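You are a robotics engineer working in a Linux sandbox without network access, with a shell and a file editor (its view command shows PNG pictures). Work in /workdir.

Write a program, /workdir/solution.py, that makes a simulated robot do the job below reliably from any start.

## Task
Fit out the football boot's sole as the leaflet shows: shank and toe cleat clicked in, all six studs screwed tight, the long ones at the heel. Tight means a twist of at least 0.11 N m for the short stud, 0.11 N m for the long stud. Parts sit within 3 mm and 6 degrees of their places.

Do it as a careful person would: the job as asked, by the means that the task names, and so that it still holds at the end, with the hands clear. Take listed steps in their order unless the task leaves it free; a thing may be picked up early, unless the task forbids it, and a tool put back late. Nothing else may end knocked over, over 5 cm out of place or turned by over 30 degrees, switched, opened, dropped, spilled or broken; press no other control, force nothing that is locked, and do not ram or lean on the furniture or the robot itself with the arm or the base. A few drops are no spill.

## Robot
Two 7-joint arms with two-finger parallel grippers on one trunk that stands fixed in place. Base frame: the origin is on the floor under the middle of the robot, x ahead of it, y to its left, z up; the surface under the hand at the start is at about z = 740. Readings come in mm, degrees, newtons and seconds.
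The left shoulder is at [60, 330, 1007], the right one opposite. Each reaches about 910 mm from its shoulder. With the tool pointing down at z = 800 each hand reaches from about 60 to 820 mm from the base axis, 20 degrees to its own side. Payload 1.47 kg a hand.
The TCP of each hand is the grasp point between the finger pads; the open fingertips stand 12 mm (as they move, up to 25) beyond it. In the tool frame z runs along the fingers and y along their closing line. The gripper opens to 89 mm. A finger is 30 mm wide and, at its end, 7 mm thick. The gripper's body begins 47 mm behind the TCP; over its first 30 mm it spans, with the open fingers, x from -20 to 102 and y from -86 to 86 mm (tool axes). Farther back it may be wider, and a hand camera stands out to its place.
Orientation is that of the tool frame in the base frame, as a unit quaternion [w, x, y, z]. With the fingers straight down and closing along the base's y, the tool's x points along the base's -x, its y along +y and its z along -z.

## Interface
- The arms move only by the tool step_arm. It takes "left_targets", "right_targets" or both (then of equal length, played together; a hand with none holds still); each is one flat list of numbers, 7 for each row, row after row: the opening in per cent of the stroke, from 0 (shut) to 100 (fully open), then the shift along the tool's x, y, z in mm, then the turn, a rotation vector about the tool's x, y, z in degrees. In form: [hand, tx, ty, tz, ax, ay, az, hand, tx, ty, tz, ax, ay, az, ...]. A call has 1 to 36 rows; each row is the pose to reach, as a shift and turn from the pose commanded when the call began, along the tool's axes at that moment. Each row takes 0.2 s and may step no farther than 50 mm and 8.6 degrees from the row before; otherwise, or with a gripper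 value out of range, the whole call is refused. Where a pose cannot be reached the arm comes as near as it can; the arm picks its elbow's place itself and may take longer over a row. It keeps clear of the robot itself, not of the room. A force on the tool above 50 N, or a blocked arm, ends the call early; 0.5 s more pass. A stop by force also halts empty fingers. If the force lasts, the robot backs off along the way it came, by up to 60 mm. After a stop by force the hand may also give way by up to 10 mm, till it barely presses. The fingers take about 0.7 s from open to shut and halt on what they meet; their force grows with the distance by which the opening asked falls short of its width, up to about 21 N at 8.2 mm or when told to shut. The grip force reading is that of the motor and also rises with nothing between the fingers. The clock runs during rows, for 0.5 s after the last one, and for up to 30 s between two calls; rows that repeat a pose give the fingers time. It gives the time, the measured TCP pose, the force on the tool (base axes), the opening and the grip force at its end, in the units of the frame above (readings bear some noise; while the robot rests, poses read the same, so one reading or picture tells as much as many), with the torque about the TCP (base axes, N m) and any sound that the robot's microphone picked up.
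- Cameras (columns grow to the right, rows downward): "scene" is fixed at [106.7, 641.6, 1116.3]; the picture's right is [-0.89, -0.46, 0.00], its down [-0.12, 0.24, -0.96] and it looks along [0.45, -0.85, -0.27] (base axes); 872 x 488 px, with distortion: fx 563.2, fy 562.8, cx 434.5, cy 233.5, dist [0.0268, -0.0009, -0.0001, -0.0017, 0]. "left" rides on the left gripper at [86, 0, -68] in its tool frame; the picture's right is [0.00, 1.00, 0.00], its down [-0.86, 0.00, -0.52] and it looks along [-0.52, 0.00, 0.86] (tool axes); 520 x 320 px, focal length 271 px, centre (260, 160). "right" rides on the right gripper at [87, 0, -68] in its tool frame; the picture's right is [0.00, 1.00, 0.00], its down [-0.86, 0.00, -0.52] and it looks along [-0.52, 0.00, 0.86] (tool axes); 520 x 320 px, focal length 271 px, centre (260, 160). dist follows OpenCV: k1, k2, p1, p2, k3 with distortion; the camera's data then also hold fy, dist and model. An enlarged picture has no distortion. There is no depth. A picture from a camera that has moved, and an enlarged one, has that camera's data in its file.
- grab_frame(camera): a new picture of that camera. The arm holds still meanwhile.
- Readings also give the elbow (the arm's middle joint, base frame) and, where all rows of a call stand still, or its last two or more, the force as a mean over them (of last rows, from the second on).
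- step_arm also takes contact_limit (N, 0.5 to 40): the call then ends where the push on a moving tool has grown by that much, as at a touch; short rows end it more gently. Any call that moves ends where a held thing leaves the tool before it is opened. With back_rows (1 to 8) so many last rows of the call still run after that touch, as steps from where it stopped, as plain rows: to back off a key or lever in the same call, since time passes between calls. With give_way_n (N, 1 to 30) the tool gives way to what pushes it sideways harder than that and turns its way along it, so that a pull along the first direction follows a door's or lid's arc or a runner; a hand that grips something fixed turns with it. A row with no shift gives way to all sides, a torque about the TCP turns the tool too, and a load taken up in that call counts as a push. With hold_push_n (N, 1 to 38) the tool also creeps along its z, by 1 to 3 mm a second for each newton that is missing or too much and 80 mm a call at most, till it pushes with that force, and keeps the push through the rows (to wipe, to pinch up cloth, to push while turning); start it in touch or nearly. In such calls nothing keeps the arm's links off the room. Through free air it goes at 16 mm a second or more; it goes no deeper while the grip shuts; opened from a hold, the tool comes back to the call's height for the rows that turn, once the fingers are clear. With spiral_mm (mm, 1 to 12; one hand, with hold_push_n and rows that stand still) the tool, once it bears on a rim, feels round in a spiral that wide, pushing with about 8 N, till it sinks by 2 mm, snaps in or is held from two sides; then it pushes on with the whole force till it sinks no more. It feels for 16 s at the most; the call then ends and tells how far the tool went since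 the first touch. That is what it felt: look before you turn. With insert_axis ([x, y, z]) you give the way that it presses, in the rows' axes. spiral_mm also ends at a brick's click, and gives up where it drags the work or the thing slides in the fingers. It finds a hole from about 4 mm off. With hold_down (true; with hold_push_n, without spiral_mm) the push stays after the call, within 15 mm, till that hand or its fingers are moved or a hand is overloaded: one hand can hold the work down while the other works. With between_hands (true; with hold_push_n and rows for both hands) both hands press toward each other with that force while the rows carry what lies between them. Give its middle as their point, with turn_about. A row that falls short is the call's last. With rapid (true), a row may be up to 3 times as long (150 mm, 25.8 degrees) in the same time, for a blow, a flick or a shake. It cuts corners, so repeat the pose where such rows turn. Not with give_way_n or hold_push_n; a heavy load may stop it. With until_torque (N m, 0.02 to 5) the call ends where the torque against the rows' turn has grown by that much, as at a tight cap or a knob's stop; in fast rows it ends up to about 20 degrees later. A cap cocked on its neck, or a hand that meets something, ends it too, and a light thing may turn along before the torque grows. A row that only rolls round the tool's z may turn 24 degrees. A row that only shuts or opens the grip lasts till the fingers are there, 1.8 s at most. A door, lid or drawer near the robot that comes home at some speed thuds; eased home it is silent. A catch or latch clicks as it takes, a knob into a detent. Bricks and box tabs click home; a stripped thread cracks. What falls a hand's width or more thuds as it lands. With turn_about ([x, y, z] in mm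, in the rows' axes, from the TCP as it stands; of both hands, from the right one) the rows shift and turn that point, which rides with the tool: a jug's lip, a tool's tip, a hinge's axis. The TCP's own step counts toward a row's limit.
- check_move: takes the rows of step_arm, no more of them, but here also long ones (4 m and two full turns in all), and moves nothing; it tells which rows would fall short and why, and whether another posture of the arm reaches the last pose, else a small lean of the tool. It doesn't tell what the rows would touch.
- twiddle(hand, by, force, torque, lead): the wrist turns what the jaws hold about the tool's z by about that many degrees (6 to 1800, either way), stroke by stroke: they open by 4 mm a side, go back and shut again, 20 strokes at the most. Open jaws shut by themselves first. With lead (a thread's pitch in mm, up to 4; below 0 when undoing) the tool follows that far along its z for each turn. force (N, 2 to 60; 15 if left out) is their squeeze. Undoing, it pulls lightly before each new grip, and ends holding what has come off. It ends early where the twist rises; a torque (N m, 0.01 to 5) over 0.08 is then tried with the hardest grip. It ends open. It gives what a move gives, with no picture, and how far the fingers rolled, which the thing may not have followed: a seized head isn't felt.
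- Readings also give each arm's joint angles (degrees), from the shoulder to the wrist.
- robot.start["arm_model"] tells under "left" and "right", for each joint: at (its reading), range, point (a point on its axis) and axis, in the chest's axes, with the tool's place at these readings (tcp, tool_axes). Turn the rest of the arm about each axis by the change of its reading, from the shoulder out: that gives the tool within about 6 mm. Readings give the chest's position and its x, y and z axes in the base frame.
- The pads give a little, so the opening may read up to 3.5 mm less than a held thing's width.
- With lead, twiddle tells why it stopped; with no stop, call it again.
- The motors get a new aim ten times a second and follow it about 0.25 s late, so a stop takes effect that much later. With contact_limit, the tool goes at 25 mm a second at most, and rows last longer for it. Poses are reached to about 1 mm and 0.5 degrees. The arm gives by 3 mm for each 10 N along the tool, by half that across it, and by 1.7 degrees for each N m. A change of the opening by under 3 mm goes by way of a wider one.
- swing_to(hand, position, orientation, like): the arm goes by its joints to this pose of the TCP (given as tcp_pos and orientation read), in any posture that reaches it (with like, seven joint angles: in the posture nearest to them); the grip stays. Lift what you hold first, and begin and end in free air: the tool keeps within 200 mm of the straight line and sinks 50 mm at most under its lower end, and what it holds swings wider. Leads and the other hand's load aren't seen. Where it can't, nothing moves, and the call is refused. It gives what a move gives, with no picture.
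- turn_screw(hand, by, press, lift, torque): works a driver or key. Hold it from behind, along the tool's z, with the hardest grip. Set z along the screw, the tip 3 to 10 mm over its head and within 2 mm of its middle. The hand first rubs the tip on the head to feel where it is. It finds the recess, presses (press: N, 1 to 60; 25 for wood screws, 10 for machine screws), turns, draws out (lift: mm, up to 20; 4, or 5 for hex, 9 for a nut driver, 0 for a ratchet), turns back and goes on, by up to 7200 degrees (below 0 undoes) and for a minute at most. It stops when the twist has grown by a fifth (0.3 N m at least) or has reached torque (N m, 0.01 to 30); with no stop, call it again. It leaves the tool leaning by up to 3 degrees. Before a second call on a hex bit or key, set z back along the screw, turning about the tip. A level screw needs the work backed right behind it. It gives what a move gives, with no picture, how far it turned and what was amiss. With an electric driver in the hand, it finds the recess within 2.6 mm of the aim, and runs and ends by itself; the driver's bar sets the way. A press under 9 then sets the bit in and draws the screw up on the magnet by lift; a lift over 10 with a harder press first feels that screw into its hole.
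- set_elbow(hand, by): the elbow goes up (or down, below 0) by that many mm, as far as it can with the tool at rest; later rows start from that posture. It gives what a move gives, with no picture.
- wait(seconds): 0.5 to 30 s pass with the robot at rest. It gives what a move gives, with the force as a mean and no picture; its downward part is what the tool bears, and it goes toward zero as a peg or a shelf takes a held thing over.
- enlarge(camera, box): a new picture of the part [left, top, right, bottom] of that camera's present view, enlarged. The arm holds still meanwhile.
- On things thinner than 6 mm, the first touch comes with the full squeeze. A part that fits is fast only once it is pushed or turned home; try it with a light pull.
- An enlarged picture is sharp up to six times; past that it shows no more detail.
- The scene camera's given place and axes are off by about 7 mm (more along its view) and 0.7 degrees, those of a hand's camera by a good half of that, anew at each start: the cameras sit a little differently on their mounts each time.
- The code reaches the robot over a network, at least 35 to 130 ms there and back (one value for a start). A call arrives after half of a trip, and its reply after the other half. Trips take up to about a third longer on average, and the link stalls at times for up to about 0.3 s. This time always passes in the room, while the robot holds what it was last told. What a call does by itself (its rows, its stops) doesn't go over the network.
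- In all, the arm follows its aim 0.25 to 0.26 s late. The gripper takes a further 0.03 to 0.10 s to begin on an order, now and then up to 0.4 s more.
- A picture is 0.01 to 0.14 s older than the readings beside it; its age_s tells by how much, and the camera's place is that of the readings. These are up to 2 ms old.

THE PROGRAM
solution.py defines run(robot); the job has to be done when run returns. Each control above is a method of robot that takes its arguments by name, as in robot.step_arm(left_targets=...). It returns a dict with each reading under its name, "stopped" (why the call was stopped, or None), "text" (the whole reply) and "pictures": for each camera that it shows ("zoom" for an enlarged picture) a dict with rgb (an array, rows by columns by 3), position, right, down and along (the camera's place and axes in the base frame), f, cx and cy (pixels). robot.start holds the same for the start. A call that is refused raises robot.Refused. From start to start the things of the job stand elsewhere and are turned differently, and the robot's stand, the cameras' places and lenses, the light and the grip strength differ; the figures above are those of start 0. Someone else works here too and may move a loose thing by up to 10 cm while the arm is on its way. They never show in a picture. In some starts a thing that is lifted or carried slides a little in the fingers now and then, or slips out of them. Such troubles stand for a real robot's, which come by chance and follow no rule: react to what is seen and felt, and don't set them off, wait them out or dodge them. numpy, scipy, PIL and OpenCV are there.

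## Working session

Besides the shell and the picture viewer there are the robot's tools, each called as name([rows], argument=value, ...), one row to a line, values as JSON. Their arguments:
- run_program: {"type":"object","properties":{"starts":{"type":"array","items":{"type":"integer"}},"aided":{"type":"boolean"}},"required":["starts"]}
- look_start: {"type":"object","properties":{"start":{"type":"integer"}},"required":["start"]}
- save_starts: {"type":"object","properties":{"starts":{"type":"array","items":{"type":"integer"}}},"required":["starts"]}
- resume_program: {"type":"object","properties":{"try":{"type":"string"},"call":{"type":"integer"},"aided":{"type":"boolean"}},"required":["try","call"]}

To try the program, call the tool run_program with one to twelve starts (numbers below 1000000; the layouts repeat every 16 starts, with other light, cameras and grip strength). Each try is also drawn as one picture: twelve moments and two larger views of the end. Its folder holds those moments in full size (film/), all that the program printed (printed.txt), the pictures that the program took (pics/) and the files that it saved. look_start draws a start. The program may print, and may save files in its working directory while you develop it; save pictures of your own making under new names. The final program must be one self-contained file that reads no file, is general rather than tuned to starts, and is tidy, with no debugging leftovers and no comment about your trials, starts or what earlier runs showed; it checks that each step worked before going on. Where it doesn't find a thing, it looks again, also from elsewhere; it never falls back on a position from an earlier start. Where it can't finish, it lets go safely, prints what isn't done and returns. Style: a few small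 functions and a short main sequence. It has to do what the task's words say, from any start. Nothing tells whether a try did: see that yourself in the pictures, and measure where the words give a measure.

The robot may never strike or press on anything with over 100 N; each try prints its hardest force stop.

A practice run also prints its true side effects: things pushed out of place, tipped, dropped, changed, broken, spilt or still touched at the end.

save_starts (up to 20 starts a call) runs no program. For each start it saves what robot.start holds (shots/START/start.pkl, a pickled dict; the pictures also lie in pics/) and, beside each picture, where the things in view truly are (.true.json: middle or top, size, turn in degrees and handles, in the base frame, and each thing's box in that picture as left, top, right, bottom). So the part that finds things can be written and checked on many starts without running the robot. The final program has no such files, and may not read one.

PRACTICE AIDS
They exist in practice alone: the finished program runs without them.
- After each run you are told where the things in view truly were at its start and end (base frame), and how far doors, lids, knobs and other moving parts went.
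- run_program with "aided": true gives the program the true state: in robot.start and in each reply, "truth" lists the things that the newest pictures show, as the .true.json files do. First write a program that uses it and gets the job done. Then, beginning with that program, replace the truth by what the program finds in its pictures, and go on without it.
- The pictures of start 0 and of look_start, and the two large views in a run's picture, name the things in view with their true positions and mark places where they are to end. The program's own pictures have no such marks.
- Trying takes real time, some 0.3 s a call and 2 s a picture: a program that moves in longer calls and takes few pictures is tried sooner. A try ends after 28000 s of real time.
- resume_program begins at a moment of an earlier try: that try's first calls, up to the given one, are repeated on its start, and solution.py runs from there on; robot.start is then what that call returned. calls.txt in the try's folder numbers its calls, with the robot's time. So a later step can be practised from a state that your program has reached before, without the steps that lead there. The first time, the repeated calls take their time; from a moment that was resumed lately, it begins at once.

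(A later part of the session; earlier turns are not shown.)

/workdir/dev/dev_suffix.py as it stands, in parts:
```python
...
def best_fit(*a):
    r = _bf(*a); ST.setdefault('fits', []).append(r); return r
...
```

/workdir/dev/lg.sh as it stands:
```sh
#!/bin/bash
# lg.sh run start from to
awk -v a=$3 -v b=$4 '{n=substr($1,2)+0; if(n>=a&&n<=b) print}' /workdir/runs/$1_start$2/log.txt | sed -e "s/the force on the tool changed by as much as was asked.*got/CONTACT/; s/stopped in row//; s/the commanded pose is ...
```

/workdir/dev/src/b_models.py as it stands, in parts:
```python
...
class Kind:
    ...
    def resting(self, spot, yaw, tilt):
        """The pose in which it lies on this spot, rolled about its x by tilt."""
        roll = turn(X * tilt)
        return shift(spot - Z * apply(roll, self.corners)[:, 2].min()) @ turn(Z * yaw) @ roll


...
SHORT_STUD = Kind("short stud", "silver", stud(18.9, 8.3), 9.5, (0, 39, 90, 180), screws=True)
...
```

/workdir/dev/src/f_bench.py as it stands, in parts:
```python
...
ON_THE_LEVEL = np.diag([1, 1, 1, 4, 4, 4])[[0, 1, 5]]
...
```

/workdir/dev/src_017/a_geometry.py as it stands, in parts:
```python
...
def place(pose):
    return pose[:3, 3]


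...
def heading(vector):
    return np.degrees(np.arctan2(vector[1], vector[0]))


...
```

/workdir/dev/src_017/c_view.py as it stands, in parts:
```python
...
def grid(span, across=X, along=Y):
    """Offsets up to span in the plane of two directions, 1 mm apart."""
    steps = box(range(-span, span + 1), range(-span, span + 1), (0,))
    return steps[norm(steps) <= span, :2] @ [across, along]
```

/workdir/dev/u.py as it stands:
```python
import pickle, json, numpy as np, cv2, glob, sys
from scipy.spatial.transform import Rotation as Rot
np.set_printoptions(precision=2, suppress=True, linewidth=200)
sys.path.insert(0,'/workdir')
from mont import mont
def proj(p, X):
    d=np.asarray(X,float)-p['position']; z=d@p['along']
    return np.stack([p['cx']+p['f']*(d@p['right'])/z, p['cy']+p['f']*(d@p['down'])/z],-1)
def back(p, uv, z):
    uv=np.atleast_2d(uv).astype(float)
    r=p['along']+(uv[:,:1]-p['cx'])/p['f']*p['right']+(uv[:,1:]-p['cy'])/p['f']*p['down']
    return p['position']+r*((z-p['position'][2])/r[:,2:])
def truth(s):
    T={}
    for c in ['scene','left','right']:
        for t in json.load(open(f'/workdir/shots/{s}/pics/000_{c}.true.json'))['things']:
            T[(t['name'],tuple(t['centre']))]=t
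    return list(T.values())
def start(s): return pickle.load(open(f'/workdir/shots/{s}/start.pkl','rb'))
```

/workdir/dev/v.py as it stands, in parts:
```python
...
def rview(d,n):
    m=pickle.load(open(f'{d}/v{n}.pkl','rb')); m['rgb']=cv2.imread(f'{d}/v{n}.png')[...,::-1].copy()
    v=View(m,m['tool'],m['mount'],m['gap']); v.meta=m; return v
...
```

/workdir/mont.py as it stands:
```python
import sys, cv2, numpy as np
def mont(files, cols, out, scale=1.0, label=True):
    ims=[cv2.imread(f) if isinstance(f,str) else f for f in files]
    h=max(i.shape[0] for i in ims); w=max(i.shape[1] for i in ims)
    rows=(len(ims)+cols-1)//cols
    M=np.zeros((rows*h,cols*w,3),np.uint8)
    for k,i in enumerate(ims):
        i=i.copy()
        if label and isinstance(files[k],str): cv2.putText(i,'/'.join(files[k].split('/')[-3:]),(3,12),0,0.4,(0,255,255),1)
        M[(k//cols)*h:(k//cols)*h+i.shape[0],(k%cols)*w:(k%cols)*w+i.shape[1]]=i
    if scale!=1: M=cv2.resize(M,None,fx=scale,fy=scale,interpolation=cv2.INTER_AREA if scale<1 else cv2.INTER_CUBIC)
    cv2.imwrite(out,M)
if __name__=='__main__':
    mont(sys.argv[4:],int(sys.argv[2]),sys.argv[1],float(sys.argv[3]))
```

View /workdir/m1.png

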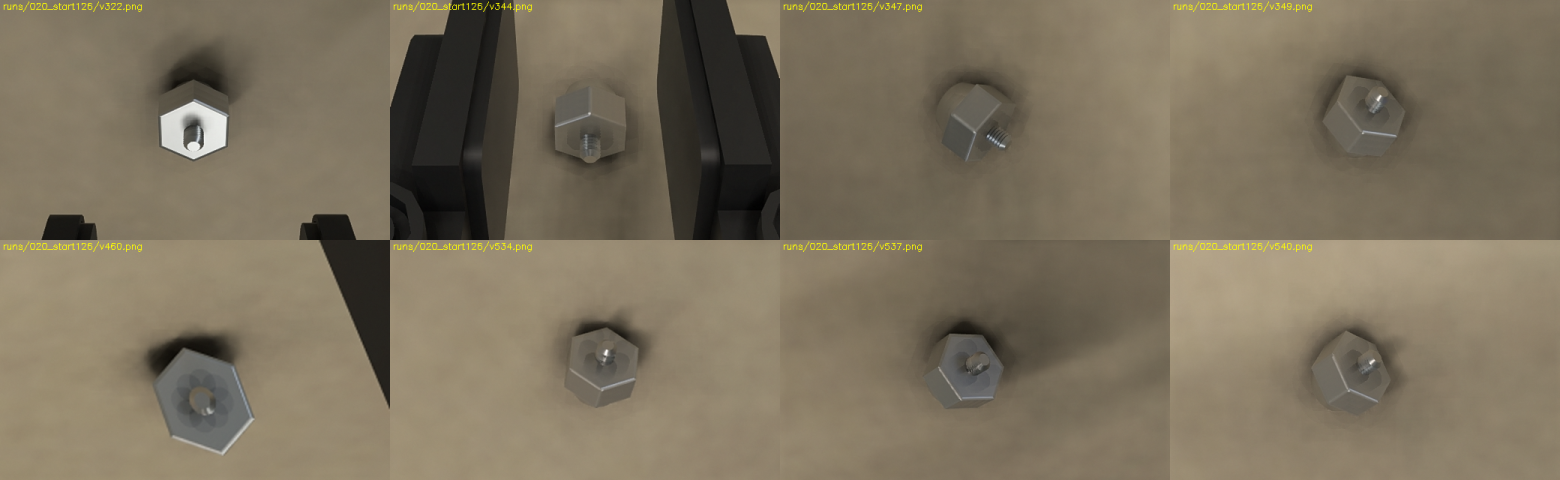

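```bash
cd /workdir; dev/lg.sh 020 125 120 160 200 | head -20; cd dev; export OMP_NUM_THREADS=1 OPENBLAS_NUM_THREADS=1; cat > t57.py <<'E'
from v import *
d='../runs/020_start126'; k=SHORT_STUD
for n in (344,347,349,352,460,537,540,542):
    v=rview(d,n); out=[]
    for tilt in (108,112,116,120,124,128):
        poses=[k.resting(np.array([384.,259,740.1]),yaw,tilt) for yaw in range(0,360,7)]
        s,p=best_fit(k.solid,poses,v,grid(8),ON_THE_LEVEL); out.append(f'{s:.2f}')
    print(n,out,place(p),heading(p[:3,0]))
E
python3 t57.py; cd ..; n=$(grep -m1 "identify.*-> forefoot rail.*\[42" runs/020_start125/log.txt | awk '{print substr($1,2)}'); python3 mont.py m1.png 2 1 runs/020_start125/v$((n-1)).png runs/020_start125/v$n.png
```

```text
[121 226s] on sole toe cleat True score 0.75 off [-0.5 0.2 0. ] yaw -0.1 
[121 226s] DONE toe cleat real 451
[121 226s] plan forefoot rail at [331.9 176.4 744.9] y121 t0 right cost 4.2 tilt 0->0 roll [ 0. 42. 60.]->[ 0. 55. 60.] side 0 depth 2.0 w 20.8/35 to [517.4 -70.9 877.9] y90 t0 0s
[126 238s] identify [331.9 176.4 744.9] -> forefoot rail 0.86 [332.9 175.7 744.9] y121 t0 1s
[126 238s] plan forefoot rail at [332.9 175.7 744.9] y121 t0 right cost 3.7 tilt 0->0 roll [ 0. 42. 60.]->[ 0. 55. 60.] side 0 depth 2.0 w 20.8/35 to [517.4 -70.9 877.9] y90 t0 0s
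[135 252s] picked gap 20.7 of 20.8
[137 257s] right {} [452, 15.6, 929.6] F [0.3, -0.4, -0.6] gap 0.0 [' 17 (right hand): the held thing left the tool; ']
[137 257s] carry FAILED: the right arm was stopped: 17 (right hand): the held thing left the tool; 
[142 265s] on sole forefoot rail False score 0.17 off [2.4 0.6 0. ] yaw -0.2 
[143 265s] identify ['forefoot rail'] [517.4 -70.9 877.9] -> none best 0.30 2s
[146 270s] identify ['forefoot rail'] [431.1 76.9 748.4] -> none best 0.32 3s
[146 270s] hunt True
[146 270s] plan forefoot rail at [400. -40.6 744.9] y77 t0 right cost 15.9 tilt 25->25 roll [55. 31. 49.]->[26. 46. 27.] side -11 depth 2.0 w 67.4/81 to [312.9 -90.8 744.9] y30 t0 20s
[149 299s] identify [400. -40.6 744.9] -> forefoot rail 0.74 [398.7 -40.5 744.9] y77 t0 1s
[149 299s] plan forefoot rail at [398.7 -40.5 744.9] y77 t0 right cost 15.2 tilt 24->24 roll [54. 30. 51.]->[25. 45. 27.] side -11 depth 2.0 w 67.4/81 to [312.9 -90.8 744.9] y30 t0 25s
[158 336s] picked gap 67.6 of 67.4
344 ['0.33', '0.36', '0.44', '0.44', '0.38', '0.34'] [384.82 258.62 750.03] -150.13036583466248
347 ['0.37', '0.42', '0.46', '0.41', '0.32', '0.29'] [384.77 257.55 750.03] -146.2935928117692
349 ['0.39', '0.44', '0.50', '0.48', '0.42', '0.38'] [384.33 258.65 750.03] -147.88412241766414
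352 ['0.37', '0.42', '0.47', '0.42', '0.34', '0.29'] [385.15 257.75 750.03] -152.5129551182866
460 ['0.45', '0.53', '0.56', '0.64', '0.56', '0.60'] [385.27 257.94 750.03] -151.55274569496697
537 ['0.34', '0.44', '0.52', '0.49', '0.40', '0.34'] [385.25 258.61 750.03] -145.05641847056472
540 ['0.36', '0.42', '0.48', '0.46', '0.39', '0.35'] [384.53 258.63 750.03] -146.04816199101884
542 ['0.38', '0.44', '0.49', '0.43', '0.32', '0.29'] [384.53 259.02 750.03] -144.256517828039
```

View /workdir/m1.png

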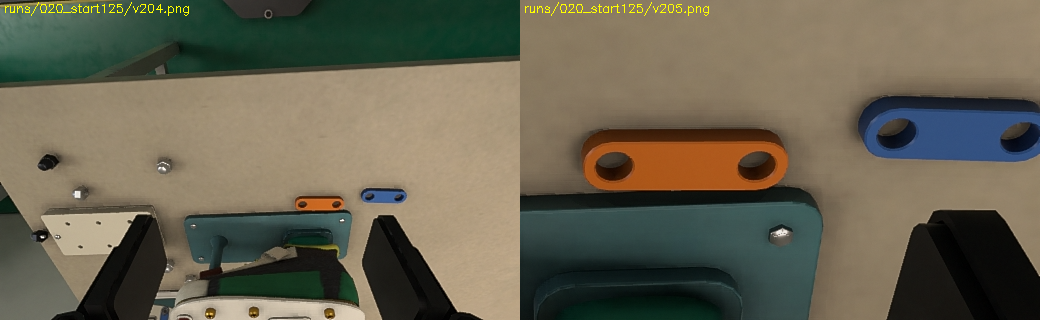

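```bash
cd /workdir && ls dev/src && wc -l dev/src/*.py && cat dev/build.sh
```

```text
a_geometry.py
b_models.py
c_view.py
d_arm.py
e_boot.py
f_bench.py
g_plan.py
h_hands.py
  168 dev/src/a_geometry.py
  111 dev/src/b_models.py
  144 dev/src/c_view.py
  200 dev/src/d_arm.py
   80 dev/src/e_boot.py
  176 dev/src/f_bench.py
  132 dev/src/g_plan.py
  268 dev/src/h_hands.py
 1279 total
#!/bin/bash
# build.sh [dev [extra.py]]
cd /workdir/dev
python3 - "$@" <<'P'
import glob,sys
s='\n\n\n'.join(open(f).read().strip('\n') for f in sorted(glob.glob('src/*.py')))+'\n'
if len(sys.argv)>1: s+=open('dev_suffix.py').read()
for f in sys.argv[2:]: s+=open(f).read()
open('../solution.py','w').write(s); compile(s,'solution','exec'); print(len(s.split('\n')),'lines')
P
```

```bash
cd /workdir && cat dev/src/a_*.py dev/src/b_*.py
```

```text
"""Fit out a football boot's sole: shank, toe cleat, two rails, heel bridge and six studs.

Lengths are in mm and angles in degrees. A pose is a 4 x 4 matrix in the base frame.
"""
import itertools
import re
from contextlib import suppress
from dataclasses import dataclass
from functools import lru_cache
from operator import itemgetter

import cv2
import numpy as np
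from scipy.ndimage import map_coordinates
from scipy.optimize import least_squares, minimize
from scipy.spatial import ConvexHull
from scipy.spatial.transform import Rotation

X, Y, Z = np.eye(3)
first = itemgetter(0)


class Failed(Exception):
    """A step did not work."""


# ---------------------------------------------------------------- poses

def turn(vector):
    pose = np.eye(4)
    pose[:3, :3] = Rotation.from_rotvec(vector, degrees=True).as_matrix()
    return pose


def shift(vector):
    pose = np.eye(4)
    pose[:3, 3] = vector
    return pose


def place(pose):
    return pose[:3, 3]


def rotvec(pose):
    return Rotation.from_matrix(pose[:3, :3]).as_rotvec(degrees=True)


def inverse(pose):
    return np.linalg.inv(pose)


def apply(pose, points):
    return np.asarray(points) @ pose[:3, :3].T + pose[:3, 3]


def nudged(pose, change):
    """The pose shifted by change[:3] and turned about its origin by change[3:], in base axes."""
    return shift(place(pose) + change[:3]) @ turn(change[3:]) @ shift(-place(pose)) @ pose


def norm(vector):
    return np.linalg.norm(vector, axis=-1)


def heading(vector):
    return np.degrees(np.arctan2(vector[1], vector[0]))


def wrapped(angle):
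    return (angle + 180) % 360 - 180


def tilt_of(axis):
    return np.degrees(np.arctan2(norm(axis[:2]), axis[2]))


def near(pose, other, distance, angle):
    return norm(place(pose) - place(other)) < distance and norm(rotvec(inverse(pose) @ other)) < angle


def pointing_down(yaw):
    return turn(Z * yaw) @ turn(Y * 180)


def lean_and_yaw(tool):
    """Splits a tool's orientation so that it equals turn(lean) @ pointing_down(yaw)."""
    axis = np.cross(-Z, tool[:3, 2])
    lean = axis / max(norm(axis), 1e-9) * tilt_of(-tool[:3, 2])
    return lean, heading(-(turn(-lean) @ tool)[:3, 0])


# ---------------------------------------------------------------- shapes

def ring(radius, z, half=(0, 0), sides=24):
    """The corners of a level polygon; with half, of a rectangle with rounded corners."""
    angles = (np.arange(sides) + (0.5 if sides > 6 else 0)) * 2 * np.pi / sides
    rim = np.c_[np.cos(angles), np.sin(angles)]
    return np.c_[rim * radius + np.sign(rim) * half, np.full(sides, z)]


def prism(radius, low, high, half=(0, 0), sides=24):
    return np.vstack([ring(radius, low, half, sides), ring(radius, high, half, sides)])


def box(x, y, z):
    return np.array(list(itertools.product(x, y, z)), float)


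def faces(corners):
    """The planes that bound the convex body with these corners."""
    return np.unique(ConvexHull(corners).equations.round(5), axis=0)


def column(corners, yaw=0):
    """The planes of an upright column that holds these corners. Heights over its top count double."""
    normals = np.vstack([apply(turn(Z * (yaw + 11.25)), ring(1, 0, sides=16)), 2 * Z])
    return np.c_[normals, -(corners @ normals.T).max(0)]


def outside(planes, points):
    """How far each point is out of a convex body (below 0 inside it)."""
    return (points @ planes[:, :-1].T + planes[:, -1]).max(-1)


def crosses(planes, points, eye):
    """Whether the line from each point to the eye passes through a convex body."""
    before = points @ planes[:, :3].T + planes[:, 3]
    closing = before - (planes[:, :3] @ eye + planes[:, 3]) + 1e-12
    enter = np.where(closing > 0, before / closing, 0).max(-1, initial=0)
    leave = np.where(closing < 0, before / closing, 1).min(-1, initial=1)
    return enter < leave


def edge_samples(corners):
    """Rows of point, tangent, the two faces' normals and length, along a convex body's edges."""
    hull = ConvexHull(corners)
    for face, others in enumerate(hull.neighbors):
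        for other in others[others > face]:
            normals = hull.equations[[face, other], :3]
            start, end = corners[np.intersect1d(*hull.simplices[[face, other]])]
            length = norm(end - start)
            count = int(np.ceil(length / 2))
            if normals[0] @ normals[1] < 0.9999 and length > 0.2:
                for share in (np.arange(count) + 0.5) / count:
                    yield [*(start + (end - start) * share), *(end - start) / length, *normals.ravel(), length / count]


class Solid:
    """Convex pieces whose edges can be matched in a picture."""

    def __init__(self, *pieces):
        self.corners = np.vstack(pieces)
        self.planes = [faces(piece) for piece in pieces]
        samples = np.array([row for piece in pieces for row in edge_samples(piece)])
        self.points, self.tangents, self.normal_a, self.normal_b, self.lengths = np.split(samples, [3, 6, 9, 12], 1)
        self.sharp = (self.normal_a * self.normal_b).sum(1) < 0.75

    def edges_seen_from(self, eye, covers=()):
        """Points, tangents and lengths of the outlines and creases that nothing hides."""
        rays = eye - self.points
        front_a, front_b = (rays * self.normal_a).sum(1) > 0, (rays * self.normal_b).sum(1) > 0
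        seen = np.flatnonzero((front_a != front_b) | (self.sharp & front_a))
        for planes in [*self.planes, *covers]:
            seen = seen[~crosses(planes + [0, 0, 0, 0.1], self.points[seen], eye)]
        return self.points[seen], self.tangents[seen], self.lengths[seen, 0]


# ---------------------------------------------------------------- the parts

class Kind:
    """A sort of part. Its origin is the point to grip, with x along it and z up as it is fitted."""

    def __init__(self, name, colour, pieces, grip_height, tilts, screws=False, clicks=False):
        self.name, self.colour, self.grip_height, self.tilts = name, colour, grip_height, tilts
        self.screws, self.clicks, self.period = screws, clicks, 60 if screws else 180
        pieces = [piece - Z * grip_height for piece in pieces]
        self.corners = np.vstack(pieces)
        self.radius = norm(self.corners).max()
        self.marks = [piece for piece in pieces if np.ptp(piece[:, 2]) < 0.1]
        # A stud lies, and is gripped, where its hexagon shows corners.
        self.solid = Solid(*[apply(turn(Z * 30 * screws), piece) for piece in pieces])

    def resting(self, spot, yaw, tilt):
        """The pose in which it lies on this spot, rolled about its x by tilt."""
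        roll = turn(X * tilt)
        return shift(spot - Z * apply(roll, self.corners)[:, 2].min()) @ turn(Z * yaw) @ roll


def strap(spacing):
    holes = [prism(6.2, 7.3, 7.35) + X * side * spacing / 2 for side in (-1, 1)]
    return [prism(10.5, 0, 7.3, (spacing / 2 + 0.1, 0)), *holes]


def insert(length, width, height, stripe):
    half = length / 2 - 3.5, width / 2 - 3.5
    return [np.vstack([prism(3.5, 0, height - 1.1, half), ring(2.4, height, half)]),
            box((4 - length / 2, length / 2 - 4), (-stripe / 2, stripe / 2), (height, height + 0.05))]


def stud(height, base):
    thread = [prism(2.3, z, z + 1.8, sides=12) for z in (0, 1.85, 3.7)]
    return [*thread, prism(9.7, 5.5, 13.4, sides=6), np.vstack([ring(base, 13.4), ring(5.3, height)])]


SHANK = Kind("shank", "charcoal", insert(44, 15.6, 11.5, 8), 8.5, (0, 90, 180), clicks=True)
CLEAT = Kind("toe cleat", "red", insert(28, 11.8, 13, 4), 9, (0, 90, 180), clicks=True)
RAIL = Kind("forefoot rail", "orange", strap(48), 4.5, (0, 90))
BRIDGE = Kind("heel bridge", "blue", strap(41), 4.5, (0, 90))
SHORT_STUD = Kind("short stud", "silver", stud(18.9, 8.3), 9.5, (0, 39, 90, 180), screws=True)
LONG_STUD = Kind("long stud", "black", stud(22.8, 7.8), 9.5, (0, 39, 104.5, 180), screws=True)
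KINDS = [SHANK, CLEAT, RAIL, BRIDGE, SHORT_STUD, LONG_STUD]
PITCH = 0.8
TIGHT = 0.15
LEAST_TURN = 1700


# ---------------------------------------------------------------- the boot on its stand
# Its origin is on the table under the middle of the four forefoot posts, with y towards the heel.

TABLE = 740
SOLE = 133
POSTS = np.array([[-24.5, -24], [24.5, -24], [-24.5, 24], [24.5, 24], [-18.7, 107], [22.3, 107]]) @ [X, Y] + Z * 136
STUD_SET, STUD_HOME = 139.6, 135.3
OUTLINE = np.array([[-2, -76], [20, -69], [36, -48], [46, -10], [47, 20], [37, 120], [25, 143], [2, 151],
                    [-21, 143], [-33, 120], [-45, 15], [-45, -10], [-39, -48], [-24, -69]])
BOOT = np.array([[x, y, z] for x, y in OUTLINE for z in (0, SOLE)])
STAND = box((-48, 52), (-84, 166), (0, 8))
RACK = box((-70, 14), (-284, -124), (0, 16))
RACK_HOLES = box((-52, -4), (-250, -204, -158), (16,))
SCREWS = np.vstack([box((-28,), (-273, -135), (19,)), box((-34, 38), (-70, 152), (11,))])
SUPPORTS = [STAND, RACK, *[box((-4, 4), (-4, 4), (-16, -6)) + hole for hole in RACK_HOLES], BOOT]
FIXTURES = [STAND, RACK, BOOT, *[prism(6, -136, 4, sides=8) + post for post in POSTS],
            *[prism(5, -11, 1, sides=8) + screw for screw in SCREWS]]
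LEAFLET = np.vstack([box((0, 250), (-210, 210), (0,)), box((193,), (-210, 210), (265,))])

# What the leaflet shows, in its order: each part with the place of its underside and its turn.
STEPS = [(SHANK, [1.85, 63, SOLE], 90), (CLEAT, [-1.85, -56.3, SOLE], 0),
         (RAIL, [24.5, 0, SOLE], 90), (RAIL, [-24.5, 0, SOLE], 90), (BRIDGE, [1.8, 107, SOLE], 0),
         *[(SHORT_STUD, [x, y, STUD_HOME], 0) for x, y, _ in POSTS[:4]],
         *[(LONG_STUD, [x, y, STUD_HOME], 0) for x, y, _ in POSTS[4:]]]


# ---------------------------------------------------------------- the gripper, in its tool frame

STROKE = 89
CAMERA_MOUNT = shift([86.5, 0, -68]) @ turn(Y * -31.13) @ turn(Z * 90)
HOUSING = [((-20, 20), (-52, 52), (-77, -47)), ((-37, 37), (-52, 52), (-150, -77)), ((-62, -20), (-25, 25), (-115, -70)),
           ((65, 102), (-20, 20), (-95, -52)), ((37, 75), (-15, 15), (-140, -85)), ((-45, 45), (-45, 45), (-280, -150))]


def fingertip(gap):
    """How far the fingers reach beyond the TCP at this opening."""
    return np.sqrt(55 ** 2 - (gap / 2 - 9) ** 2) - 29.9


def fingers(gap):
    """The ranges in x, y and z of the boxes that make up both fingers."""
    tip = fingertip(gap)
    return [((-width, width), (side * (gap / 2 + inner), side * (gap / 2 + outer)), (tip - high, tip - low))
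            for side in (-1, 1)
            for width, inner, outer, low, high in ((15, 0, 7, 0, 50), (7.5, 7, 13.5, 7.5, 60), (15, 0, 42, 48, 100))]


def skin(boxes, step):
    """Points all over the faces of these boxes."""
    points = []
    for ranges in boxes:
        grid = box(*[np.linspace(low, high, int(abs(high - low) / step) + 2) for low, high in ranges])
        points.append(grid[np.isclose(grid[:, :, None], ranges).any((1, 2))])
    return np.vstack(points)


@lru_cache
def gripper_skin(width, opening):
    """Columns of x, y, z and 1 all over the fingers at both gaps, and over the housing with room to spare."""
    boxes = fingers(width) + fingers(opening)
    points = np.vstack([skin(boxes[0::3] + boxes[1::3], 6), skin(boxes[2::3], 15), skin(np.add(HOUSING, (-5, 5)), 20)])
    return np.vstack([points.T, np.ones(len(points))])
```

```bash
cd /workdir && cat dev/src/c_*.py dev/src/d_*.py
```

```text
# ---------------------------------------------------------------- pictures

class View:
    """A hand camera's picture, with the tool's pose and the camera's mount at that moment."""

    def __init__(self, picture, tool, mount, gap):
        self.rgb, self.tool, self.mount = picture["rgb"], tool, mount
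        self.focal, self.centre = picture["f"], np.array([picture["cx"], picture["cy"]])
        self.fingers = [apply(tool, box(*ranges)) for ranges in fingers(gap)]
        self.covers = [faces(corners) for corners in self.fingers]
        self.light = cv2.GaussianBlur(np.log(self.rgb.astype(np.float32) + 8), (0, 0), 1.0)
        self.tint = self.light[..., [0, 2]] - self.light[..., [1]]
        self.fields = {}

    @property
    def camera(self):
        return self.tool @ self.mount

    def pixels(self, points):
        local = apply(inverse(self.camera), points)
        return self.centre + self.focal * local[..., :2] / np.maximum(local[..., 2:], 1)

    def on_level(self, pixels, z):
        """Where the rays through these pixels meet the level z."""
        camera = self.camera
        rays = (np.asarray(pixels) - self.centre) / self.focal @ camera[:3, :2].T + camera[:3, 2]
        return place(camera) + rays * (z - camera[2, 3]) / np.minimum(rays[..., 2:], -1e-3)

    def pixels_per_mm(self, point):
        return self.focal / apply(inverse(self.camera), point)[2]

    def sample(self, image, points):
        """An image's values where these points appear; 0 for those out of view."""
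        columns, rows = np.moveaxis(self.pixels(points), -1, 0)
        return map_coordinates(image, [rows, columns], order=0)

    def silhouette(self, bodies):
        mask = np.zeros(self.rgb.shape[:2], np.uint8)
        for corners in bodies:
            cv2.fillConvexPoly(mask, cv2.convexHull(self.pixels(corners).round().astype(np.int32)), 1)
        return mask > 0

    def slopes(self):
        """Per pixel and colour, the gradient as a complex number, with changes of tint stressed."""
        light = self.light + 1.5 * (self.light - self.light.mean(2, keepdims=True))
        return np.gradient(light, axis=1) + 1j * np.gradient(light, axis=0)

    def edge_field(self, blur):
        """Per pixel, the direction of the sharp edge nearby as a doubled angle, and its strength up to about 1."""
        if not self.fields:
            slopes = self.slopes()
            steep = norm(slopes) / np.sqrt(3)
            sharp = np.maximum(steep - norm(smoothed(slopes, 2.5)) / np.sqrt(3), 0).astype(np.float32)
            crest = sharp ** 2 / (cv2.dilate(sharp, np.ones((3, 3))) ** 2 + 0.008 ** 2)
            self.fields[0] = (crest * (slopes ** 2).mean(2) / (steep ** 2 + 1e-9)).astype(np.complex64)
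        blur = round(max(blur, 0.75) * 4) / 4
        if blur not in self.fields:
            field = smoothed(self.fields[0], blur) * np.float32(np.hypot(1, blur / 0.65))
            self.fields[blur] = 1.2 * field / np.sqrt(abs(field) ** 2 + 0.5)
        return self.fields[blur]

    def colours(self, table_tint):
        """Masks of the pixels that have each colour, judged against the table's own tint."""
        red, blue = np.moveaxis(self.tint - table_tint, -1, 0)
        shade = np.percentile(self.light.mean(2), 75) - self.light.mean(2)
        grey = (abs(red + 0.03) < 0.17) & (abs(blue - 0.08) < 0.2)
        return {"table": (np.hypot(red, blue) < 0.045) & (shade < 0.9), "silver": grey & (shade < 0.85),
                "charcoal": grey & (shade > 0.4), "black": grey & (shade > 0.85),
                "orange": (red > 0.22) & (blue < -0.2), "red": (red > 0.3) & (blue > -0.15),
                "blue": (red < -0.22) & (blue > 0.36)}

    def knots(self, allowed, least):
        """The pixels round which edges run in all directions, as they do on a small part, clearest first."""
        slopes = self.slopes()
        squares = slopes ** 2 / np.sqrt(abs(slopes) ** 2 + 0.04 ** 2).mean(2, keepdims=True) ** 2
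        strength = cv2.GaussianBlur(abs(squares).mean(2), (0, 0), 5.5) - abs(smoothed(squares.mean(2), 5.5))
        rows, columns = np.nonzero((strength == cv2.dilate(strength, np.ones((11, 11)))) & (strength > least) & allowed)
        return np.c_[columns, rows][np.argsort(-strength[rows, columns])]


def share(mask, size):
    """Per pixel, how much of the square round it lies in the mask."""
    return cv2.blur(mask.astype(np.float32), (size, size))


def smoothed(field, blur):
    return cv2.GaussianBlur(field.real, (0, 0), blur) + 1j * cv2.GaussianBlur(field.imag, (0, 0), blur)


def visible_edges(solid, pose, view):
    return solid.edges_seen_from(apply(inverse(pose), place(view.camera)), [planes @ pose for planes in view.covers])


def template(edges, pose, view):
    """The edges' pixels, and weights that sum the edge field there to a score from 0 to 1."""
    points, tangents, lengths = edges
    pixels = view.pixels(apply(pose, points))
    along = (view.pixels(apply(pose, points + tangents)) - pixels) @ [1, 1j]
    weights = -np.conj(along ** 2) / (abs(along) + 1e-9) * lengths
    return pixels, weights / (abs(weights).sum() + 40 * view.pixels_per_mm(place(pose)))


def search(solid, poses, view, offsets):
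    """Score and pose of the best match among these offsets, for each of these poses."""
    field = view.edge_field(0.6 * view.pixels_per_mm(place(poses[0])))
    height, width = field.shape
    field = np.pad(field, ((height, height), (width, width))).ravel()
    for pose in poses:
        pixels, weights = template(visible_edges(solid, pose, view), pose, view)
        moves = view.pixels(place(pose) + offsets) - view.pixels(place(pose))
        starts, steps = (np.rint(array).astype(int) @ [1, 3 * width] for array in (pixels + [width, height], moves))
        scores = (field.take(starts + steps[:, None], mode="clip") @ weights.astype(np.complex64)).real
        yield scores.max(), shift(offsets[scores.argmax()]) @ pose


def refine(solid, pose, view, freedoms):
    """Score and pose of the best match nearby; each freedom is one step of shift and turn."""
    for blur in (0.55, 0.25):
        edges = visible_edges(solid, pose, view)
        field = view.edge_field(blur * view.pixels_per_mm(place(pose)))

        def misfit(amounts):
            pixels, weights = template(edges, nudged(pose, amounts @ freedoms), view)
            return -(map_coordinates(field, pixels.T[::-1], order=1) @ weights).real

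        simplex = np.vstack([np.zeros(len(freedoms)), np.eye(len(freedoms)) * blur * 1.5])
        best = minimize(misfit, simplex[0], method="Nelder-Mead",
                        options={"initial_simplex": simplex, "xatol": 0.03, "fatol": 2e-3})
        pose = nudged(pose, best.x @ freedoms)
    return -best.fun, pose


def best_fit(solid, poses, view, offsets, freedoms):
    """Score and pose of the best match near any of these poses."""
    found = sorted(search(solid, poses, view, offsets), key=first, reverse=True)
    return max((refine(solid, pose, view, freedoms) for _, pose in found[:4]), key=first)


def grid(span, across=X, along=Y):
    """Offsets up to span in the plane of two directions, 1 mm apart."""
    steps = box(range(-span, span + 1), range(-span, span + 1), (0,))
    return steps[norm(steps) <= span, :2] @ [across, along]


# ---------------------------------------------------------------- the arms

CRUISE = TABLE + 220
HOVER = 60
REACH = 649
GIVE = np.array([0.15, 0.15, 0.3])


def backed(tool, height):
    """The tool's pose raised by this height, without a shift along the line on which the fingers shut."""
    way = Z - tool[2, 1] * tool[:3, 1]
    return shift(way * height / way[2]) @ tool


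def at_height(tool, z):
    return backed(tool, z - tool[2, 3])


class Arm:
    """One arm with its gripper and its camera."""

    def __init__(self, robot, side):
        self.robot, self.side, self.sign = robot, side, 1 if side == "left" else -1
        self.shoulder = np.array([60, 330 * self.sign, 1007])
        self.mount, self.table_tint, self.opening = CAMERA_MOUNT, None, STROKE
        self.parking = shift([486, 529 * self.sign, 1050]) @ pointing_down(205 * self.sign)
        self.other, self.last_grasp, self.missed, self.pops = None, None, [], []
        self.read(robot.start)

    def read(self, reply):
        """Takes in the readings. The tool's pose scatters round the pose that was aimed at."""
        self.reply, self.gap = reply, reply[f"{self.side}_finger_gap"]
        self.tool = self.aimed = shift(reply[f"{self.side}_tcp_pos"])
        self.tool[:3, :3] = Rotation.from_quat(np.roll(reply[f"{self.side}_orientation"], -1)).as_matrix()
        if self.heard("pop"):
            self.pops.append(place(self.tool))
        return reply["stopped"]

    def call(self, control, **arguments):
        try:
            return getattr(self.robot, control)(**arguments)
        except self.robot.Refused as refusal:
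            raise Failed(f"{control} was refused: {refusal}") from refusal

    def bearing(self, point):
        return heading(point - self.shoulder)

    def wrist(self, tool):
        """Where the forearm ends at this pose of the tool, from the shoulder."""
        point = place(tool) - 247 * tool[:3, 2] - self.shoulder
        across = point - (point @ tool[:3, 2]) * tool[:3, 2]
        return point - 76 * across / norm(across)

    def wrist_angles(self, tool):
        """About how the last three joints stand at this pose, with the elbow up."""
        wrist, (x, y, z) = self.wrist(tool), tool[:3, :3].T
        droop = np.degrees(np.arccos(min((wrist @ wrist + 351 ** 2 - 298 ** 2) / (2 * 351 * norm(wrist)), 1))) + 13
        forearm = turn(Z * heading(wrist)) @ turn(Y * (tilt_of(wrist) - 90 + droop))
        hand = forearm[:3, :3].T @ np.array([z, -y, x]).T
        return np.degrees([np.arctan2(-hand[1, 0], -hand[2, 0]), np.arccos(hand[0, 0]), np.arctan2(-hand[0, 1], hand[0, 2])])

    def strain(self, tool):
        """What it costs to hold this pose: more when stretched, folded, tilted, twisted or across; inf out of reach."""
        poses = [shift(Z * rise) @ tool for rise in (0, HOVER, max(CRUISE - tool[2, 3], HOVER))]
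        wrists = np.array([self.wrist(pose) for pose in poses])
        stretches, from_other = norm(wrists), norm((wrists[0] + self.shoulder - self.other.shoulder)[:2])
        if max(stretches[:2]) > REACH - 5 or min(stretches) < 150 or from_other < 290:
            return np.inf
        twists, bends, rolls = abs(np.array([self.wrist_angles(pose) for pose in poses[::2]])).T
        if twists.max() > 130 or bends.min() < 14 or rolls.max() > 160:
            return np.inf
        excess = [max(stretches) + 50 - REACH, 260 - min(stretches), twists.max() - 70, 28 - bends.min(),
                  rolls.max() - 100, rolls.max(), tilt_of(-tool[:3, 2]), -self.sign * tool[1, 3]]
        return ((np.maximum(excess, 0) / [15, 40, 25, 5, 25, 500, 15, 150]).sum()
                + 6 * sum(near(at_height(tool, pose[2, 3]), pose, 50, 15) for pose in self.missed))

    def within_reach(self, tool):
        """The pose, drawn in on the level if the arm would not reach it."""
        wrist = self.wrist(tool)
        return shift(-wrist * [1, 1, 0] * max(norm(wrist) + 5 - REACH, 0) * REACH / norm(wrist[:2]) ** 2) @ tool

    def path_to(self, goal, step):
        """Poses on the straight way to the goal, turning the way that the wrist's range allows."""
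        (lean, yaw), (last_lean, last_yaw) = lean_and_yaw(self.aimed), lean_and_yaw(goal)
        start, way, swing = place(self.aimed), place(goal) - place(self.aimed), wrapped(last_yaw - yaw)
        if abs(swing) > 20:
            (twist, _, roll), joints = self.wrist_angles(goal), self.sign * np.array(self.reply[f"{self.side}_joint angles"])
            allowed = twist + roll - joints[4] - joints[6] + self.bearing(place(goal)) - self.bearing(start)
            swing = allowed + wrapped(swing - allowed)
        count = int(max(norm(way) / step, (abs(swing) + norm(last_lean - lean)) / 8)) + 1
        return [shift(start + way * part) @ turn(lean + (last_lean - lean) * part) @ pointing_down(yaw + swing * part)
                for part in np.arange(1, count + 1) / count]

    def follow(self, poses, **options):
        """Plays these poses as one call, and tells why it stopped, if it did."""
        rows = [[100 * self.opening / STROKE, *place(step), *rotvec(step)] for step in inverse(self.aimed) @ poses]
        stopped = self.read(self.call("step_arm", **{f"{self.side}_targets": np.ravel(rows).tolist()}, **options))
        if not (stopped or options) and near(self.tool, poses[-1], 6, 3):
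            self.aimed = poses[-1]
        return stopped

    def play(self, path):
        """Follows a path of any length, and tells whether the arm got to its end."""
        path = [self.within_reach(pose) for pose in path]
        for start in range(0, len(path), 20):
            leg = path[start:start + 20]
            if self.follow(leg + leg[-1:]):
                raise Failed(f"the {self.side} arm was stopped: {self.reply['stopped']}")
            if not near(self.tool, leg[-1], 6, 3):
                self.follow([self.aimed] * 4)
                self.aimed = self.tool
                break
        return near(self.tool, path[-1], 6, 3)

    def go(self, goal, step=45):
        if not any(self.play(self.path_to(goal, step)) for _ in range(2)):
            self.missed.append(goal)
            raise Failed(f"the {self.side} arm fell short")

    def settle(self, goal):
        """Goes to the goal, and takes the mean of a few arrivals' scatter out of the aim."""
        self.go(goal, 20)
        for count in (1.2, 2.2, 3.2):
            error = np.r_[place(self.tool) - place(goal), rotvec(self.tool @ inverse(goal))]
            self.aimed = nudged(goal, error / count)
            self.go(goal)

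    def feel(self, goal, force, step):
        """Creeps towards the goal, and tells whether something stopped it."""
        return self.follow(self.path_to(goal, step) + [goal], contact_limit=force)

    def rise(self, height, step=45):
        if height > 2:
            self.go(backed(self.aimed, height), step)

    def travel(self, goal, opening):
        """Goes to the goal over the top of everything on the table, with the other arm out of the way."""
        if goal is not self.parking:
            self.other.park()
        far = not near(self.tool, goal, 20, 15)
        self.rise(far * (CRUISE - self.aimed[2, 3]))
        self.opening = min(opening, STROKE)
        if far and goal[2, 3] < CRUISE:
            self.go(at_height(goal, CRUISE))
        self.go(goal)

    @property
    def parked(self):
        return near(self.tool, self.parking, 20, 15)

    def park(self):
        """Takes the arm aside, into a posture with all joints far from their ends."""
        if self.parked:
            return
        with suppress(Failed):
            self.travel(self.parking, self.opening)
        if self.tool[2, 3] > CRUISE - 25:
            orientation = np.roll(Rotation.from_matrix(self.parking[:3, :3]).as_quat(), 1)
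            with suppress(Failed):
                self.read(self.call("swing_to", hand=self.side, position=place(self.parking).tolist(),
                                    orientation=orientation.tolist(), like=[-25, 0, 0, 100, 0, 80, 0]))

    def grip(self, opening):
        self.opening = min(opening, STROKE)
        self.follow([self.aimed] * 3)

    def holds_something(self):
        return self.opening == 0 and self.gap > 4

    def heard(self, sound):
        return bool(re.search(f"heard:.*{sound}", self.reply["text"]))

    def picture(self):
        return View(self.call("grab_frame", camera=self.side)["pictures"][self.side], self.tool, self.mount, self.gap)

    def close_up(self, points):
        """An enlarged picture of the room that these points span."""
        wide = View(self.robot.start["pictures"][self.side], self.tool, self.mount, self.gap)
        pixels = np.clip(wide.pixels(points), 0, wide.rgb.shape[1::-1])
        if np.ptp(pixels, axis=0).min() < 12:
            raise Failed("the place is out of the camera's view")
        reply = self.call("enlarge", camera=self.side, box=[round(float(edge)) for edge in (*pixels.min(0), *pixels.max(0))])
        return View(reply["pictures"]["zoom"], self.tool, self.mount, self.gap)

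    def close_up_round(self, point, radius):
        return self.close_up(point + ring(max(radius, 30), 0) @ (self.tool @ self.mount)[:3, :3].T)

    def aim(self, target, roll, distance, lean=0):
        """Brings the camera to this distance from the target, leaning outwards as far as it must to get there."""
        bearing = self.bearing(target)
        sight = place(CAMERA_MOUNT) + distance * apply(turn(Y * -27), Z)
        for angle in range(lean, 45, 4):
            tool = turn(Z * bearing) @ turn(Y * -angle) @ pointing_down(180 + self.sign * roll)
            tool = shift(target - apply(tool, sight)) @ tool
            tool[2, 3] = max(tool[2, 3], CRUISE)
            if 170 < norm(self.wrist(tool)) < REACH - 20:
                return self.travel(tool, STROKE)
        raise Failed("that view is out of reach")
```

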